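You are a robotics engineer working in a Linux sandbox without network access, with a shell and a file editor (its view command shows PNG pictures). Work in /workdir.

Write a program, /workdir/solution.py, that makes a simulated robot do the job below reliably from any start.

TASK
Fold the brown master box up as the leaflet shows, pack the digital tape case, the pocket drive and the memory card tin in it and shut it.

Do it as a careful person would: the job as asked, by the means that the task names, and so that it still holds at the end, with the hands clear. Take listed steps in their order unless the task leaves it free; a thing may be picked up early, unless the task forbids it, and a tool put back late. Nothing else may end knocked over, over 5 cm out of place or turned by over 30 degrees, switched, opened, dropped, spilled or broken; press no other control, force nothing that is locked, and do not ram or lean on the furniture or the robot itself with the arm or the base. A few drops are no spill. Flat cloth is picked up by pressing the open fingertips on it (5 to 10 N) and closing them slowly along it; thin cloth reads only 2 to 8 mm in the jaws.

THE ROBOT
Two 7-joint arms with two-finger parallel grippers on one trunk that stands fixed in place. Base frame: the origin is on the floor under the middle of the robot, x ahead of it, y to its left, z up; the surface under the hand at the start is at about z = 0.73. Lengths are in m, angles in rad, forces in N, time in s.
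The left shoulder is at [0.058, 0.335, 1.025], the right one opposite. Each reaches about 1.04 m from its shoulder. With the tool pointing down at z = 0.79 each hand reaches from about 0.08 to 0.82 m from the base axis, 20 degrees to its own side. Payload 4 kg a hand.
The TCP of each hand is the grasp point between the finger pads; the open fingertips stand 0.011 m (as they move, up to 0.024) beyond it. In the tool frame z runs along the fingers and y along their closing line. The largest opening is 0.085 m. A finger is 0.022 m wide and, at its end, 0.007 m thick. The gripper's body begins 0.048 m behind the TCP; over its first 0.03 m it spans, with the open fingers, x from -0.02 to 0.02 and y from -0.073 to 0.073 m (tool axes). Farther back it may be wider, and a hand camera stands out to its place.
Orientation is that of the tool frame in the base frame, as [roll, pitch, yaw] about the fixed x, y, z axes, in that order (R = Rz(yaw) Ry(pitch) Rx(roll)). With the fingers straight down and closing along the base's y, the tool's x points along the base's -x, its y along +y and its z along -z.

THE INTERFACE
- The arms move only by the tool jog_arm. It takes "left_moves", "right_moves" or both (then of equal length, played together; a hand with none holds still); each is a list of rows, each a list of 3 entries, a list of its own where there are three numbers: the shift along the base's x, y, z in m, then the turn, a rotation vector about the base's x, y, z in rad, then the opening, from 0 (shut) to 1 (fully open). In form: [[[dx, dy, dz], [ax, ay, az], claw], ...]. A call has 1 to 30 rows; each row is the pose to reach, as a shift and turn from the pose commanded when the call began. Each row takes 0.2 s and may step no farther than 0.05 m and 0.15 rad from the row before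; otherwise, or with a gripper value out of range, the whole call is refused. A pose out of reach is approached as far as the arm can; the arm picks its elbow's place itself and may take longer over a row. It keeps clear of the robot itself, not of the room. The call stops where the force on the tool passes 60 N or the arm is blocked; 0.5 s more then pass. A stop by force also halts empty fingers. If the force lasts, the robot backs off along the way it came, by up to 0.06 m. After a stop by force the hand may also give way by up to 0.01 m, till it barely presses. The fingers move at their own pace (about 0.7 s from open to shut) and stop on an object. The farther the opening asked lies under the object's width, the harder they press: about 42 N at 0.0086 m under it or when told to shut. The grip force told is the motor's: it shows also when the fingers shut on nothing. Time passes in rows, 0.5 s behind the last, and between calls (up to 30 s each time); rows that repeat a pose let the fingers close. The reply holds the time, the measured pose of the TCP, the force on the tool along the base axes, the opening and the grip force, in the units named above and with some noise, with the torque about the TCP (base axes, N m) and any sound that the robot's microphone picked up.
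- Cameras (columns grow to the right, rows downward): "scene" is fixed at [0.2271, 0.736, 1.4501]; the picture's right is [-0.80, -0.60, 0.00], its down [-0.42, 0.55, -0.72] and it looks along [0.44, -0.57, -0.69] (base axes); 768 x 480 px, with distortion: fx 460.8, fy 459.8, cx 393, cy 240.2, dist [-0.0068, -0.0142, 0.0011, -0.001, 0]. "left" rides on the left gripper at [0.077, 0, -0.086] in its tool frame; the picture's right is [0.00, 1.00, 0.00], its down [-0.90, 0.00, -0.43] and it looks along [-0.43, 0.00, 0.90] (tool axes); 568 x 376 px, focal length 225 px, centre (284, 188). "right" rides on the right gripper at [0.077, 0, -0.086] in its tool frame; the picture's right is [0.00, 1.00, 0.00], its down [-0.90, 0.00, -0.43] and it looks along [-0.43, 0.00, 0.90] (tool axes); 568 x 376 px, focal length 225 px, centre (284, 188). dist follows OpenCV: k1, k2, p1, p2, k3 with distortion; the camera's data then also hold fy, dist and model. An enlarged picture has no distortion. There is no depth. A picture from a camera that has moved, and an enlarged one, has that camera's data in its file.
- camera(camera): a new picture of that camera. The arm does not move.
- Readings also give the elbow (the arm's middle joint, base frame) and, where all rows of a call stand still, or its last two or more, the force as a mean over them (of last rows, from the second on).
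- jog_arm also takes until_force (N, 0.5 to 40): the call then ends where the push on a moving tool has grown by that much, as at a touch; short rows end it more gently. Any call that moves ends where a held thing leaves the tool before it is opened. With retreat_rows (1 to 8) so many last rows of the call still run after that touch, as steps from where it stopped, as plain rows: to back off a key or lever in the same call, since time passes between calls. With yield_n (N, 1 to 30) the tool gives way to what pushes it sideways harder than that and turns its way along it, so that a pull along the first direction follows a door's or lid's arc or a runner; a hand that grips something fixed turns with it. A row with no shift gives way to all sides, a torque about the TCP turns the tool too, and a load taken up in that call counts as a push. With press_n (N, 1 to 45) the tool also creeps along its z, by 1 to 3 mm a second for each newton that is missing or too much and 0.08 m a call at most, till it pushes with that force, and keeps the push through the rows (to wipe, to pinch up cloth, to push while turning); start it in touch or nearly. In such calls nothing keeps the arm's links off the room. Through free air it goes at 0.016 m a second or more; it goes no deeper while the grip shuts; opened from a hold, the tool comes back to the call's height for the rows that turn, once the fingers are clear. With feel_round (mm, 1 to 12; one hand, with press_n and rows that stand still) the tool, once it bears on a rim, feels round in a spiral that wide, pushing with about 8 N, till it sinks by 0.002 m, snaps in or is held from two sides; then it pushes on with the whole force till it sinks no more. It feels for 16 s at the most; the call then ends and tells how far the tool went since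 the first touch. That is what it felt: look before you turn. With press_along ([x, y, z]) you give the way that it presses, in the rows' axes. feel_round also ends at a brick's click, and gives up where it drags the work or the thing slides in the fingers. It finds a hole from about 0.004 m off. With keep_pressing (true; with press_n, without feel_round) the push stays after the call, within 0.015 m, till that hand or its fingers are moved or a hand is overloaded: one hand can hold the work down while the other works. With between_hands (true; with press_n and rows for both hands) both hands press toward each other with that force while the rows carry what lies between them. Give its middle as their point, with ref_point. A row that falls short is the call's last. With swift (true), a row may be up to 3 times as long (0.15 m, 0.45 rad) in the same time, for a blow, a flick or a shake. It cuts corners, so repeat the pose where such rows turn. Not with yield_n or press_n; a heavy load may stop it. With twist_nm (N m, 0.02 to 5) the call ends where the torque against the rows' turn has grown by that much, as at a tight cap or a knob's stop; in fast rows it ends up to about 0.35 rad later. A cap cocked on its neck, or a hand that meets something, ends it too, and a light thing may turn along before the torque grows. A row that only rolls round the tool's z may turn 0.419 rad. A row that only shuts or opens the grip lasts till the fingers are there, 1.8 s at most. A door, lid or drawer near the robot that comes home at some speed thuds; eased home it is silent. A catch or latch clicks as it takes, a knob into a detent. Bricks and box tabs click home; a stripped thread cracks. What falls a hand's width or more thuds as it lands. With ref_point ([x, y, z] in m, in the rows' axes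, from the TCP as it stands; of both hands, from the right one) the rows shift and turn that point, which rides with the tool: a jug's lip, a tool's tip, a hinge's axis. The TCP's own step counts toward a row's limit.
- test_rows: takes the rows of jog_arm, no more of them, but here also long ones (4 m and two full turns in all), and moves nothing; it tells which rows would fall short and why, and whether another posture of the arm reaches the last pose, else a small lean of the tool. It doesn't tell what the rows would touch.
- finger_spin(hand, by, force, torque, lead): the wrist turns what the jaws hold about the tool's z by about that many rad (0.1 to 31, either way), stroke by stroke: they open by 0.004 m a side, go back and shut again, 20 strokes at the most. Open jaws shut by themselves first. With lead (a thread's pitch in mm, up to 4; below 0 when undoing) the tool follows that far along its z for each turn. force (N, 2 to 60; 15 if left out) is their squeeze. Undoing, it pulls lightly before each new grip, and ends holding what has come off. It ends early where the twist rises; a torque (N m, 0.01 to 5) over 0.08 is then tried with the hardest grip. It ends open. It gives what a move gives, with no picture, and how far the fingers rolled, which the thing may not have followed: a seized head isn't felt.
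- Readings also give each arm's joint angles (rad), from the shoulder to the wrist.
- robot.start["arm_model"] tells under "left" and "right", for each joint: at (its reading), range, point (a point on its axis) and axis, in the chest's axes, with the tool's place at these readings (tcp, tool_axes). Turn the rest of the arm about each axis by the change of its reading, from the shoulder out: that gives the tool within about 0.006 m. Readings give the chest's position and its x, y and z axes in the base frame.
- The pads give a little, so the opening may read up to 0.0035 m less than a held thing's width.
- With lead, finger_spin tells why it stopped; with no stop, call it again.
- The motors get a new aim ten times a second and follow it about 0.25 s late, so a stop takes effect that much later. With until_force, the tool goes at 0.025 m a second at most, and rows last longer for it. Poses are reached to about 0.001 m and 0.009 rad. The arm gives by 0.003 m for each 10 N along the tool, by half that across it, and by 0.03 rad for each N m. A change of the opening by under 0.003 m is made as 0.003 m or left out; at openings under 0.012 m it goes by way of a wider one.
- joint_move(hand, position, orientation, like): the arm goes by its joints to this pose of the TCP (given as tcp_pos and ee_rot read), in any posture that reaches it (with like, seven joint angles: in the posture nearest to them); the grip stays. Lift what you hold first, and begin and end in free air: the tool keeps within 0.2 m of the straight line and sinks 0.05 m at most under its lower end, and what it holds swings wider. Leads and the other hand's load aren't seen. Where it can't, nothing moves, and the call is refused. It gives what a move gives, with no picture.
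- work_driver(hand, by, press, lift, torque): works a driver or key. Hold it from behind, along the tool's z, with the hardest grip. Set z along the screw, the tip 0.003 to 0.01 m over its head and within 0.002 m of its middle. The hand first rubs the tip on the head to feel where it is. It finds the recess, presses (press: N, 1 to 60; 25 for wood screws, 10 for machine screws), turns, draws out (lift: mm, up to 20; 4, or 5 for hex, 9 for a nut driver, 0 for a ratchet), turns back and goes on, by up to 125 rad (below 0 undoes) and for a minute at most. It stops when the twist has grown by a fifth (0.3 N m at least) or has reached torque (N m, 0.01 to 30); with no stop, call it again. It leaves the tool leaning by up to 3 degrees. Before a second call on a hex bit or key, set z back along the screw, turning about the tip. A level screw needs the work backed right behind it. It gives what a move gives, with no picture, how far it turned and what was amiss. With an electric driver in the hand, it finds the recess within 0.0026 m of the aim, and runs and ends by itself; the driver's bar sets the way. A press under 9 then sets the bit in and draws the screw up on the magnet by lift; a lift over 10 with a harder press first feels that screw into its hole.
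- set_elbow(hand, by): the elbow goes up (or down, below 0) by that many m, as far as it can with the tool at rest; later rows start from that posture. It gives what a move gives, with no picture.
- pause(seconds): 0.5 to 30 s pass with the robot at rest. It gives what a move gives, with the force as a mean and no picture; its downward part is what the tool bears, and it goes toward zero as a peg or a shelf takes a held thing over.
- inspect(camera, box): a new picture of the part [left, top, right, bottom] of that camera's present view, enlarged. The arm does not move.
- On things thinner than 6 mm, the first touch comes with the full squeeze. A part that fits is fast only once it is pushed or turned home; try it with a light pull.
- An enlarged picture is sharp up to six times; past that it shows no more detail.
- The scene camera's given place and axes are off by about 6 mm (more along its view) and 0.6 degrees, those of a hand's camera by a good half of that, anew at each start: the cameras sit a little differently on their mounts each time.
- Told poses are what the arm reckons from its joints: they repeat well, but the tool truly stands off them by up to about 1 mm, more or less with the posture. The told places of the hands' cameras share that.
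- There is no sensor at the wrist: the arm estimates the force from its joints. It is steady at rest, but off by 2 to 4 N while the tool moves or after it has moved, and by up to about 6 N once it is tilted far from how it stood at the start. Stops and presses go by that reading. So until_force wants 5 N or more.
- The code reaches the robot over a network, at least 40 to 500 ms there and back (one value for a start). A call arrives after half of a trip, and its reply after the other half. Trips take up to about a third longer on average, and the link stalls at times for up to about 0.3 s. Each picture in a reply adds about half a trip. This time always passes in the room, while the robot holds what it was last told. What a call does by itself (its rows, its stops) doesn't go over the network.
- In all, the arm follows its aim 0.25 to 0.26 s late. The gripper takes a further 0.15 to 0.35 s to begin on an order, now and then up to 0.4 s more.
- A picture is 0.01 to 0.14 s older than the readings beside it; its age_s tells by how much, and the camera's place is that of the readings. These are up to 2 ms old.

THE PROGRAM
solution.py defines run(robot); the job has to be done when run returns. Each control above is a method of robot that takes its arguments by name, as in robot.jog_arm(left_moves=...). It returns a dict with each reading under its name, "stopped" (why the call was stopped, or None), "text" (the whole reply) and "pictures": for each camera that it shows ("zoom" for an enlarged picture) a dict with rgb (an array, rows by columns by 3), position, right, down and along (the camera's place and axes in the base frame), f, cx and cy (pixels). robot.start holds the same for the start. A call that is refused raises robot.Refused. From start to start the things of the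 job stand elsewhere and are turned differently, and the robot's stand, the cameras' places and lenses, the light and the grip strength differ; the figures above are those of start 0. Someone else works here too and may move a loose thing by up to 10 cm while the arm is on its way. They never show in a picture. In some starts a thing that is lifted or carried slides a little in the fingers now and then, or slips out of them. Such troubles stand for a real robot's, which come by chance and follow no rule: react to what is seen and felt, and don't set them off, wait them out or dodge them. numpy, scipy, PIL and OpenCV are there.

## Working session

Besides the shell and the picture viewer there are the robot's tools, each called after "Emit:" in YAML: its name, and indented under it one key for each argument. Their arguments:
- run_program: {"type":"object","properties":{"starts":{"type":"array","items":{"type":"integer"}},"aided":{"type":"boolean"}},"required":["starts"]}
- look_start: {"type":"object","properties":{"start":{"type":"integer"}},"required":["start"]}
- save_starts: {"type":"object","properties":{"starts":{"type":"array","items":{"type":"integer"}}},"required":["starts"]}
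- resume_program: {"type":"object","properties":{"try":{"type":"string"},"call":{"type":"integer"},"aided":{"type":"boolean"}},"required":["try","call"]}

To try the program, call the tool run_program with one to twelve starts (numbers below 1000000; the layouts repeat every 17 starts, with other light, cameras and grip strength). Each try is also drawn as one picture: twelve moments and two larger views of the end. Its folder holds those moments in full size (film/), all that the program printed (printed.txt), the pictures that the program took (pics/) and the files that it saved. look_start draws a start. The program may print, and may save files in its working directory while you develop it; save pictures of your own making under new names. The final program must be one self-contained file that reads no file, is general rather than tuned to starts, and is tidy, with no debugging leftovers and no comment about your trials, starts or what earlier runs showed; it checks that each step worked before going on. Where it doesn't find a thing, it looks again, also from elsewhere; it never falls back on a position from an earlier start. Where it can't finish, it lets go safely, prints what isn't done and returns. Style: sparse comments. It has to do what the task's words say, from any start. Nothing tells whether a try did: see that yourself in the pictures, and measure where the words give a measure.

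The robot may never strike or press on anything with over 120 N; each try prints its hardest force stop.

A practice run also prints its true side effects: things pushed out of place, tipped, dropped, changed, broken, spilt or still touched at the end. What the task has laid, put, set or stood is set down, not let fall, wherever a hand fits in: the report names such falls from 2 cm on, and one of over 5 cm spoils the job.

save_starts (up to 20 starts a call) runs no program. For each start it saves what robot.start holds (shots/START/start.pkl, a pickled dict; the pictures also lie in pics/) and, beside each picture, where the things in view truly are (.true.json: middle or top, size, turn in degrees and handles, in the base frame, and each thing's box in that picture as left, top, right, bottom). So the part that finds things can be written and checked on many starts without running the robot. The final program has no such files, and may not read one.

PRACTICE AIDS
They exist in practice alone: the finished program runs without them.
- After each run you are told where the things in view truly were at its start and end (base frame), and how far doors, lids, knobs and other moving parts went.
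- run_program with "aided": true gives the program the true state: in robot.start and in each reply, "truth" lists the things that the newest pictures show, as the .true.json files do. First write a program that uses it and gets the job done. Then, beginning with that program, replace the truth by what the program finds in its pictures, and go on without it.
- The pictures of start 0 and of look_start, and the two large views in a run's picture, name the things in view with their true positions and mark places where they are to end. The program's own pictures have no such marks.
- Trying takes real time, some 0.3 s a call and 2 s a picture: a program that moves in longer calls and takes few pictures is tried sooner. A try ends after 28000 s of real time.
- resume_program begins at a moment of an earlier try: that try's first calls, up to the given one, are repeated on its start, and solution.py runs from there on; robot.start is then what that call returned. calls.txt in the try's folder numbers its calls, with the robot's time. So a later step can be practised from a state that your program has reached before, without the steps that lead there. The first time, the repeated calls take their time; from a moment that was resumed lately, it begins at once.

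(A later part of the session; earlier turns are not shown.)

```bash
cd /workdir; sed -n 390,760p src/d_job.py; cat src/e_run.py; cat dev/build.sh; ls dev; cat dev/hooks.py
```

```text
        self.go(RIGHT, at(-72.4, 21.3, 0, 16), step=3, hold=2)
        self.go(RIGHT, at(-80, 21, 0, 7), step=3, hold=5)
        if not 7.5 < self.arms.width(RIGHT) < 13:
            raise Failed("the inner wall doesn't fold over")
        self.go(RIGHT, at(-80, 21, 0, 10), hold=3)
        self.go(RIGHT, at(-78.2, 14, 0, 10, 25), step=10, hold=1)
        self.go(RIGHT, at(-79.7, 14, 0, 7, 25), hold=4)
        self.holding.add(RIGHT)
        self.release(LEFT)
        locked = self.press_tabs()
        self.go(RIGHT, at(-68, 24, 0, 30, 25), step=4, hold=3)
        self.holding.discard(RIGHT)
        self.go(RIGHT, at(-68, 100, 0, 30, 25), at(-200, 150, 0, 30, 25))
        self.go(LEFT, shifted(self.arms.aim[LEFT], 50 * EZ), self.box.hand((-60, 0, 150), 270, 0, (-15, 25)))
        if not locked:
            raise Failed("the tabs don't click home")
        self.box.angles.update(dict.fromkeys([*EARS[::3], FAR_SIDE, NEAR_SIDE, "front"], 89), top=86, inner=94)

    def press_tabs(self):
        """Presses on the wall's top. The right hand's pinch is eased in turns, as its friction holds the wall up."""
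        def at(y, z):
            return self.box.hand((-60, y, z), 270, 0, (-15, 25))

        def pinch(opening):
            self.go(RIGHT, shifted(self.arms.aim[RIGHT], opening=opening), hold=6)

        wanted = self.arms.clicks + 2
        self.go(LEFT, self.box.hand((-50, 40, 100), 225, 0, (0, 25)), at(-70, 95), at(-82, 68), hold=1)
        self.go(LEFT, at(-82, 48), step=2, hold=1)
        height = 48
        for _ in range(6):
            if self.arms.force(LEFT)[2] < 42 and height > 36:
                height -= 3
            self.go(LEFT, at(-82, height), step=2, hold=2)
            pinch(10)
            print(' F%.0f' % self.arms.force(LEFT)[2], end='')
            if self.arms.clicks >= wanted:
                return True
            pinch(7)
        return False

    # Step 6: rocked back by its front wall, the tray folds the back wall against the table

    def on_front_wall(self, rock, opening, depth=27.0, lift=0.0, frame=None):
        y, z = BACK_CREASE + yawed(-rock)[:2, :2] @ ((-83.3, depth) - BACK_CREASE)
        pose = (frame or self.box).hand((0, y, z + lift), 180, 9, (0, rock))
        return shifted(pose, opening=opening)

    def take_front_wall(self):
        self.hover(LEFT, lambda: self.on_front_wall(self.box.angles["base"], 36, 105), "base", "back")
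        rock = self.box.angles["base"]
        self.go(LEFT, self.on_front_wall(rock, 36))
        self.go(LEFT, self.on_front_wall(rock, 5), hold=3)
        if not 6 < self.arms.width(LEFT) < 14:
            raise Failed("the front wall can't be gripped")

    def carry_tray(self, x, y):
        goal = Box(x, y, 0, self.box.z, self.box.angles)
        ended = self.go(LEFT, self.on_front_wall(0, 5, lift=1), self.on_front_wall(0, 5, lift=1, frame=goal),
                        self.on_front_wall(0, 5, frame=goal), step=20, hold=1, carrying=True)
        if ended is None:
            self.box = goal
        return ended is None

    def rock(self, *angles, lift=0.0):
        path = [self.on_front_wall(angle, 5, lift=lift) for angle in np.linspace(*angles)[1:]]
        return self.go(LEFT, *path, hold=1, carrying=True) is None and self.arms.width(LEFT) > 6

    def leave_front_wall(self):
        """Lets go, and sees whether the tray or the lid lies on the table."""
        self.go(LEFT, shifted(self.arms.aim[LEFT], opening=36), hold=3)
        self.go(LEFT, shifted(self.arms.aim[LEFT], -90 * tool_axes(self.arms.aim[LEFT])[:, 2]), hold=1)
        self.go(LEFT, self.box.hand((0, 20, 190), 180, 36, (0, 20)), hold=1)
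        shapes = [dict(base=base, back=back) for angle in (3, 18, 33, 45) for base, back in ((angle, 0), (0, angle))]
        self.look(LEFT, creases=("base", "back"), shapes=shapes)
        down = min("base", "back", key=self.box.angles.get)
        self.box.angles[down] = 0.0

    def raise_back(self):
        self.go(RIGHT, self.box.hand((0, -330, 200), 0, 0, (0, -15)))
        self.go(LEFT, self.box.hand((0, 0, 190), 215, 36))
        for _ in range(4):
            self.take_front_wall()
            start = self.box.angles["base"]
            if (self.rock(start, 0, 8) and self.carry_tray(*self.free_place(90, 45)) and self.rock(0, 87, 21, lift=-1.5)):
                self.arms.wait(6)
                self.rock(87, 37, 12)
            self.leave_front_wall()
            if self.box.angles["base"] > 27:
                return
        raise Failed("the back wall doesn't stay folded")

    # Step 7

    def fold_lid_flaps(self):
        self.go(LEFT, self.box.hand((0, 200, 260), 200, 40, (0, 25)), self.box.hand((0, 350, 200), 270, 40))
        self.go(RIGHT, self.box.hand((0, -150, 260), 0, 0, (0, -35)), self.box.hand((0, 100, 200), 0, 0, (0, -35)))
        self.hold(RIGHT, (0, 185, CARD), 0, (0, -35), 30, creases=("base",))
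        for name, lean in zip(WINGS, (6, 20)):
            self.crease(LEFT, name, (0, 250), 158, 172, 87, yaw=270, length=46, end_opening=30, end_lean=lean)
        self.go(LEFT, self.box.hand((0, 330, 130), 225, 50))
        self.crease(LEFT, "flap", (0, 0), 100, 115, 42, yaw=180, length=46.3, seconds=1, end_lean=30)
        self.release(RIGHT, 200)
        self.go(RIGHT, self.box.hand((0, -100, 260), 0, 0, (0, -35)), self.box.hand((0, -330, 220), 0))

    def lower_tray(self):
        self.go(LEFT, self.box.hand((0, 200, 220), 180, 36, (0, 20)))
        for _ in range(4):
            place = self.free_place(90, 45)
            astray = np.hypot(self.box.x - place[0], self.box.y - place[1]) > 35 or abs(self.box.yaw) > 10
            if self.box.angles["base"] == 0 and not astray:
                break
            self.take_front_wall()
            if self.rock(self.box.angles["base"], 0, 8) and astray:
                self.carry_tray(*place)
            self.leave_front_wall()
        else:
            raise Failed("the tray can't be set down")
        self.go(LEFT, self.box.hand((0, 60, 250), 180), self.box.hand((0, 330, 260), 180),
                self.box.hand((0, 400, 230), 180, 0, (0, 15)))

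    # Packing

    def look_around(self, side):
        """Pictures of the table to the right of the box."""
        self.go(RIGHT, raised(RIGHT, self.arms.aim[RIGHT], max(0, TABLE_Z + 170 - self.arms.aim[RIGHT][2])))
        pictures = []
        near, far = self.edge + 110, min(self.edge + 270, 660)
        for x, y, yaw in (((near, -60, -90), (far, -130, -90)), ((near, -160, 0), (far, -300, -90)))[side]:
            self.go(RIGHT, self.reaching(RIGHT, Frame(x, y, 0), (0, 0, 240), yaw, FULL_OPENING), hold=1)
            pictures += [self.take(RIGHT), self.take("scene")]
        return pictures

    def search(self, side):
        pictures = self.look_around(side)
        within = (GRID[..., 0] > self.edge) & (np.linalg.norm(GRID - SHOULDER[RIGHT][:2], axis=-1) < 980)
        for item in ITEMS:
            place, quality = search_item(pictures, item, within)
            print(' s%.2f' % quality, end='')
            self.places[item] = place if quality > 0.3 else None

    def find(self, item):
        """Brings the right hand over the item. Returns its place and how to grip it."""
        for attempt in range(6):
            if not self.places.get(item):
                self.search(attempt % 2)
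            place = self.places.pop(item)
            if place is None:
                continue
            grip = self.choose_grip(item, place)
            view = grip.pose(place, FULL_OPENING) if grip else self.reaching(RIGHT, place, (0, 0, 0), -place.yaw, 85)
            self.go(RIGHT, raised(RIGHT, view, 105), hold=1)
            seen, quality = refine_item(self.take(RIGHT), item, place)
            print('  %s q%.2f' % (item.name[:4], quality), end='')
            if quality > 0.45:
                self.places[item] = seen
                if np.hypot(seen.x - place.x, seen.y - place.y) < 25 and abs(seen.yaw - place.yaw) < 15:
                    return seen, self.choose_grip(item, seen)
        raise Failed(f"the {item.name} isn't to be seen")

    def choose_grip(self, item, place):
        def clears_walls(grip):
            corners = self.box.local(place.world(rectangle(40, grip.opening + 63) @ yawed(grip.yaw).T))
            return (corners[:, :2] > (-95, -79)).all() and (corners[:, :2] < (95, 84)).all()

        grips = [Grip(item, yaw, along, across) for yaw in (0, 90, 180, 270)
                 for along in range(-9, 37, 3) for across in (0, -3, 3, -6, 6)]
        grips.sort(key=lambda grip: grip.cost(place))
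        boxed = (np.abs(self.box.local(place.world((0, 0, 0)))[:2]) < 95).all()
        return next((grip for grip in grips if (not boxed or clears_walls(grip))
                     and in_reach(RIGHT, shifted(grip.pose(place, grip.opening), 30 * EZ))), None)

    def pick(self, place, grip):
        pose = grip.pose(place, grip.opening)
        self.go(RIGHT, raised(RIGHT, pose, 80), shifted(pose, 30 * EZ), hold=1)
        self.go(RIGHT, shifted(pose, -12 * EZ), until_force=5)
        touch = self.arms.aim[RIGHT]
        if touch[2] - pose[2] < 13 + grip.overhang():
            self.go(RIGHT, shifted(touch, 4 * EZ))
            self.go(RIGHT, shifted(touch, 4 * EZ, grip.size - 6), hold=3)
            self.loaded = abs(self.arms.width(RIGHT) - grip.size) < 4
        return self.loaded and self.carry(grip, raised(RIGHT, self.arms.aim[RIGHT], 72))

    def carry(self, grip, *path, **options):
        path = [shifted(pose, opening=grip.size - 6) for pose in path]
        ended = self.go(RIGHT, *path, carrying=True, **options)
        self.loaded = self.arms.width(RIGHT) > grip.size - 4 and ended != "slip"
        return self.loaded

    def put(self, grip, target):
        """Sets the held item down at target(), which may follow the box."""
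        def low():
            place, options = target(), []
            for half in (0, 180):
                turned = Frame(place.x, place.y, place.yaw + half, place.z)
                for extra in range(0, 31, 2):
                    pose = grip.pose(turned, grip.size, extra)
                    if in_reach(RIGHT, shifted(pose, 50 * EZ)):
                        break
                options.append((grip.cost(turned) + 3 * extra + abs(pose[5] - self.arms.aim[RIGHT][5]) / 30, pose))
            return min(options, key=lambda option: option[0])[1]

        for _ in range(3):
            if not self.carry(grip, raised(RIGHT, low(), 80), hold=1):
                return
            if self.look(RIGHT) < 15:
                break
        pose = low()
        if (self.carry(grip, raised(RIGHT, pose, 80), shifted(pose, 50 * EZ), shifted(pose, 24 * EZ), step=25, hold=1)
                and self.carry(grip, shifted(pose, -8 * EZ), until_force=5)):
            self.loaded = False
            return target()

    def let_go(self, opening):
        self.go(RIGHT, shifted(self.arms.aim[RIGHT], opening=opening), hold=3)
        height = TABLE_Z + 115 - self.arms.aim[RIGHT][2]
        if height > 0:
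            self.go(RIGHT, raised(RIGHT, self.arms.aim[RIGHT], height / 2), raised(RIGHT, self.arms.aim[RIGHT], height), step=30)

    def spare_place(self, place):
        """A bare spot of the table within easy reach."""
        room = room_in(bare_table(self.look_around(0)))
        easy = np.abs(np.linalg.norm(GRID - SHOULDER[RIGHT][:2], axis=-1) - 520) < 170
        score = 20 * np.minimum(room * easy, 80) - np.linalg.norm(GRID - (place.x, place.y), axis=-1)
        spot = np.unravel_index(np.argmax(score), score.shape)
        if room[spot] < 55:
            raise Failed("there is no room to take a new grip")
        return Frame(*GRID[spot], place.yaw)

    def pack(self, item):
        def slot():
            return Frame(*self.box.world((*item.slot, 0))[:2], self.box.yaw + item.heading, TABLE_Z + CARD)

        spare, set_down = None, False
        for _ in range(8):
            place, grip = self.find(item)
            corners = self.box.local(place.world(rectangle(item.length, item.width)))[:, :2]
            inside = (corners > (-86, -74)).all() and (corners < (86, 84)).all()
            if inside and (grip is None or set_down and np.linalg.norm(corners.mean(0) - item.slot) < 10):
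                return
            if grip is None:
                raise Failed(f"the {item.name} can't be reached")
            if not grip.plain and spare is None:
                spare = self.spare_place(place)
                continue
            set_down = self.pick(place, grip) and self.put(grip, slot if grip.plain else lambda: spare)
            self.places[item] = set_down or place
            self.let_go(min(grip.size + 7, FULL_OPENING) if set_down else grip.opening)
        raise Failed(f"the {item.name} doesn't stay in the box")

    # Step 8: one finger of the left hand rides on the lid, the other backs the box; the right tucks the flap in

    def close_lid(self):
        def left(point, lean, opening):
            return self.box.hand((0, *point), 180, opening, (0, lean), (0, -1))

        def riding(angle):
            crease = BACK_CREASE + 54 * unit(np.interp(angle, (33, 60, 90, 120, 135), (33, 56, 78, 88, 90)))
            lean, opening = np.interp(angle, (90, 140), (42, 30)), np.interp(angle, (60, 110), (0, FULL_OPENING))
            along, outward, up, back = unit(angle), unit(angle - 90), unit(90 - lean), unit(180 - lean)
            if angle < 90 - lean:
                return left(crease + 162 * along + 1.5 * outward - 13 * back - 22 * up, lean, opening)
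            proud = min((y * back + z * up) @ outward for y, z in ((0, 0), (7, 0), (13, 6)))
            distance = np.interp(angle, (90, 130, 150, 160, 180), (140, 95, 85, 78, 73))
            return left(crease + distance * along + (1.5 - proud) * outward, lean, opening)

        def right(y, z):
            return self.box.hand((0, *((y, z) - 7 * unit(42))), 0, 0, (0, -42))

        def on_flap(angle):
            return right(*((86.5, 55.5) + 161 * unit(160) + 38 * unit(160 + angle) + 1.5 * unit(70 + angle)))

        start = self.box.angles["back"] + self.box.angles["lid"]
        self.go(RIGHT, self.box.hand((0, -190, 170), -20, 0, (0, -25)))
        if start < 125:
            self.hold(RIGHT, (0, -71, WALL_TOP + 5), 0, (0, -42), 30, inward=0, creases=("back",))
        if start < 48:
            self.hover(LEFT, lambda: left((340, 200), 42, 0), "back")
            self.go(LEFT, left((300, 90), 42, 0), left((272, 90), 42, 0))
        else:
            behind = riding(min(start, 160) - 12)
            self.go(LEFT, shifted(behind, -90 * tool_axes(behind)[:, 2]), behind)
        self.go(LEFT, *map(riding, [*np.arange(max(start - 7, 38), 135, 5), max(135, min(start, 160))]), hold=1)
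        if self.holding:
            self.release(RIGHT, 15, 30)
        self.go(RIGHT, right(-145, 85), step=20)
        self.go(LEFT, *map(riding, np.linspace(max(135, min(start, 160)), 160, 6)), hold=1)
        self.go(RIGHT, right(-135, 115), hold=1)
        self.box.angles.update(back=87, lid=73)
        if self.look(RIGHT, creases=("back", "lid", "flap")) > 3:
            self.go(LEFT, riding(160), step=5, hold=1)
        self.go(RIGHT, on_flap(35), *map(on_flap, range(45, 112, 6)), step=10, hold=1)
        self.arms.move_both({LEFT: [riding(166), riding(171), riding(176)],
                             RIGHT: [right(-65, 71.5), right(-67, 70), right(-69, 70)]}, step=3, hold=1)
        self.go(RIGHT, right(-95, 80), right(-155, 115), step=15)
        self.go(LEFT, riding(182), step=3, hold=1)
        self.arms.wait(2)
        self.go(LEFT, shifted(riding(182), yawed(self.box.yaw) @ (0, 8, 12)), step=5)
        self.go(LEFT, shifted(riding(182), yawed(self.box.yaw) @ (0, 130, 150)))

    def see_lid(self):
        """How far the lid has come over, from 0 (flat on the table) to 180 (shut)."""
        self.go(RIGHT, self.box.hand((0, -190, 130), 0, 0, (0, -35)), hold=1)
        self.arms.wait(5)
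        shapes = [dict(back=back, lid=lid, flap=flap) for back, lid, flap in (
            (88, 92, 87), (88, 76, 95), (88, 76, 60), (88, 60, 55), (86, 45, 55), (78, 35, 55), (60, 25, 55), (33, 0, 52))]
        self.look(RIGHT, creases=("back", "lid"), shapes=shapes)
        print('  lid %.0f+%.0f' % (self.box.angles["back"], self.box.angles["lid"]), end='')
        return self.box.angles["back"] + self.box.angles["lid"]

    def shut(self):
        for _ in range(3):
            self.close_lid()
            if self.see_lid() > 175:
                return
        raise Failed("the lid doesn't stay shut")

    # When a step goes wrong

    def clear(self):
        """Sets down what is carried, lets go, and takes both hands up and apart."""
        arms = self.arms
        for hand in self.holding:
            if arms.width(hand) < 3:
                arms.move(hand, shifted(arms.aim[hand], 35 * EZ), step=20)
        self.holding.clear()
        if self.loaded:
            arms.settle(RIGHT)
            arms.move(RIGHT, shifted(arms.aim[RIGHT], (TABLE_Z - arms.aim[RIGHT][2]) * EZ), until_force=5, carrying=True)
            self.loaded = False
        for hand in (RIGHT, LEFT):
            arms.settle(hand)
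            if arms.aim[hand][2] < TABLE_Z + 110:
                arms.move(hand, shifted(arms.aim[hand], opening=min(arms.width(hand) + 10, FULL_OPENING)), hold=3)
                arms.move(hand, shifted(arms.aim[hand], -60 * tool_axes(arms.aim[hand])[:, 2]), step=20)
            arms.move(hand, raised(hand, arms.aim[hand], max(0, TABLE_Z + 230 - arms.aim[hand][2])))
        if self.box:
            middle = Frame(np.clip(self.box.x, 450, 560), np.clip(self.box.y, 50, 200), 0)
            arms.move(RIGHT, middle.hand((0, -230, 210), 0, FULL_OPENING, (0, -20)))
            arms.move(LEFT, middle.hand((0, 230, 230), 200, FULL_OPENING, (0, 15)), hold=1)

    def attempt(self, step):
        for tries_left in (3, 2, 1, 0):
            try:
                if tries_left < 3 and self.box:
                    self.look(LEFT)
                    if not self.box.angles["front"]:
                        self.lay_out()
                return step()
            except Failed as trouble:
                print("Trouble:", trouble)
                if not tries_left:
                    raise
                self.clear()


def label(name):
    return {"side": "side wall", "wing": "lid's wing", "flap": "lid's flap"}.get(
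        name if isinstance(name, str) else name[0], "ear")


def run(robot):
    job = Job(robot)
    steps = [("find the blank", job.survey), ("lay the blank out", job.lay_out),
             ("raise the side walls", job.raise_sides), ("turn the ears in", job.turn_ears),
             ("lift the front wall's edge", job.lift_front), ("roll the front wall over and lock it", job.roll_front),
             ("raise the back wall", job.raise_back), ("fold the lid's wings and flap", job.fold_lid_flaps),
             ("set the tray down", job.lower_tray),
             *((f"pack the {item.name}", lambda item=item: job.pack(item)) for item in ITEMS),
             ("shut the lid", job.shut)]
    try:
        while steps:
            job.attempt(steps[0][1])
            steps.pop(0)
    except (Failed, robot.Refused) as trouble:
        print(f"Stopped, as {trouble}. Not done: {', '.join(name for name, _ in steps)}.")
    else:
        print("The box is folded, packed and shut.")
    try:
        job.clear()
    except robot.Refused as trouble:
        print(f"The hands can't be parked: {trouble}")
#!/bin/bash
# build.sh 'python body of run' [state file]
cd /workdir; cat src/a_head.py src/b_arms.py src/c_vision.py src/d_job.py dev/hooks.py $X > solution.py
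if [ -n "$2" ]; then echo "STATE='$(cut -d' ' -f2 $2)'" >> solution.py; echo "resume at call $(( $(cut -d' ' -f1 $2) + $(grep -c '^[0-9]' $(dirname $2)/calls.txt) - $(cat $(dirname $2)/ncalls.txt) ))"; else echo "STATE=None" >> solution.py; fi
printf 'def run(robot):\n    %s\n' "$1" >> solution.py; python -m py_compile solution.py
build.sh
e1.py
e10.py
e11.py
e12.py
e13.py
e14.py
e15.py
e16.py
e17.py
e18.py
e19.py
e2.py
e20.py
e21.py
e22.py
e3.py
e4.py
e5.py
e6.py
e7.py
e8.py
e9.py
ed.py
hooks.py
lay.py
lib0.py
lib1.py
mont.py
off.py
t1.py
t10.py
t11.py
t12.py
t13.py
t15.py
t2.py
t3.py
t4.py
t5.py
t6.py
t7.py
t8.py
t9.py
top.py
util.py
x1.py
import pickle, traceback, time
np.set_printoptions(precision=1, suppress=True, linewidth=200)
TN={'front':'front wall','top':'wall top','inner':'inner wall','back':'back wall','lid':'lid','flap':'lid flap'}
for sx,a in ((-1,'left'),(1,'right')):
    TN['side',sx]=a+' side'; TN['wing',sx]=a+' lid wing'
    for sy,b in ((-1,'front'),(1,'back')): TN['ear',sx,sy]=f'{a} {b} ear'
def short(n): return ''.join(w[0] for w in TN[n].split()).upper()
class Spy:
    def __init__(s,robot):
        s.r=robot; s.start=robot.start; s.Refused=robot.Refused; s.log=[]; s.T={}; s.calls=0; s.job=None; s.tag=''; s.peak=0
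        s.eat(robot.start)
    def eat(s,r):
        s.last={t['name'].replace('brown master box ',''):t for t in r.get('truth',[])}; s.T.update(s.last)
    def __getattr__(s,k):
        f=getattr(s.r,k)
        def g(**a):
            r=f(**a); s.calls+=1
            if k=='camera':
                s.eat(r); import inspect
                s.log.append(dict(call=s.calls,tag=s.tag,fn=[x.function for x in inspect.stack()[2:6]],camera=a['camera'],data=r['pictures'][a['camera']],truth=s.last,box=s.job and s.job.box and dict(vars(s.job.box),angles=dict(s.job.box.angles)),errors={k:v.copy() for k,v in s.job.errors.items()} if s.job else None))
            elif k!='test_rows':
                s.peak=max(s.peak,*[np.linalg.norm(r[h+'_force']) for h in SHOULDER if h not in s.job.holding],0)
                ex={k:v for k,v in r.items() if 'reach' in k or k=='heard'}
                if ex or (r['stopped'] and 'as was asked' not in r['stopped']): print(' !',s.calls,'LT' if 'left the tool' in (r['stopped'] or '') else (r['stopped'] or '')[:90],str(ex.get('heard',ex or ''))[:110],end='')
            return r
        return g
    def angles(s,T=None): return ' '.join('%s=%.0f'%(short(n),(T or s.T)[k]['now']) for n,k in TN.items() if k in (T or s.T) and abs((T or s.T)[k]['now'])>1.5)
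STEPS=['survey','lay_out','raise_sides','turn_ears','lift_front','roll_front','raise_back','fold_lid_flaps','lower_tray','pack0','pack1','pack2','shut']
def drive(robot,steps,state=None,truth_angles=False,final=True):
    spy=Spy(robot); job=spy.job=Job(spy)
    if state:
        d=pickle.loads(bytes.fromhex(state)); aim=d.pop('aim'); box=d.pop('box'); pl=d.pop('places',[None]*3); vars(job).update(d); job.places={i:q and Frame(*q) for i,q in zip(ITEMS,pl)}; job.box=Box(box['x'],box['y'],box['yaw'],box['z'],box['angles']); job.arms.aim=aim; job.arms.offset={h:job.errors[h][6:]*(1,1,0) for h in SHOULDER}
        if 'room' in d: job.room=cv2.imdecode(d['room'],0).astype(np.float32)
    plain=job.measure
    def measure(hand,name,*a,**k):
        v=plain(hand,name,*a,**k); spy.log[-3]['measure']=name; t=spy.T.get(TN.get(name),{}).get('now')
        if name=='inner' and t is not None: t=round(t+spy.T['wall top']['now'],1)
        print(' %s %.0f/%.0f'%(short(name),v,t if t is not None else -99),end='')
        if truth_angles and t is not None: job.box.angles[name]=v=t
        return v
    job.measure=measure
    try:
        for st in steps:
            spy.tag=st if isinstance(st,str) else 'f'; spy.peak=0
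            if callable(st): st(job,spy); continue
            job.attempt((lambda: job.pack(ITEMS[int(st[-1])])) if st[:4]=='pack' else getattr(job,st))
            job.arms.wait(0.5)
            b=job.box; t=spy.T.get('brown master box')
            print(f" [{STEPS.index(st)}] c{spy.calls} F{spy.peak:.0f}",f"{b.x:.0f},{b.y:.0f},{b.yaw:.1f}" if st in ('lay_out','lower_tray','shut') else '',end=';')
            d={k:v for k,v in vars(job).items() if k in ('errors','floor','holding','edge')}; d['places']=[q and (q.x,q.y,q.yaw,q.z) for q in map(job.places.get,ITEMS)]; d['aim']=dict(job.arms.aim); d['box']=dict(vars(b)); d['room']=cv2.imencode('.png',np.minimum(job.room,80).astype(np.uint8))[1]
            open(f'state_{st}.txt','w').write(f'{spy.calls} '+pickle.dumps(d).hex())
    except Exception as e:
        print('FAILED in',spy.tag,'call',spy.calls,repr(e)); print([(f.name,f.lineno) for f in traceback.extract_tb(e.__traceback__)[2:]])
    if final:
        if steps[-1]=='shut': job.clear()
        for c in ('scene','left','right'): spy.camera(camera=c)
        print('END',spy.angles())
    pickle.dump(spy.log,open('log.pkl','wb')); open('ncalls.txt','w').write(str(spy.calls))
    return job,spy
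def trace(job,spy,cam='scene',keys=('back','lid','flap')):
    plain=job.arms.move_both
    def mb(paths,**k):
        r=plain(paths,**k); a=job.arms
        spy.camera(camera=cam); t=spy.T.get('brown master box')
        s=' '.join('%s %s F%s'%(h[0],np.round(job.box.local(a.pose(h)[:3]-0)),np.round(a.force(h))) for h in paths)
        print(spy.calls,s.replace('.',''),'box %.0f %.0f %.0f'%(t['centre'][0]*1e3,t['centre'][1]*1e3,t['yaw']),' '.join('%s=%.0f'%(short(n),spy.T[TN[n]]['now']) for n in keys if TN[n] in spy.T),r or '')
        return r
    job.arms.move_both=mb
```

```bash
cd /workdir; dev/build.sh 'job,spy=drive(robot,STEPS,STATE)'
```

```text
(no output)
```

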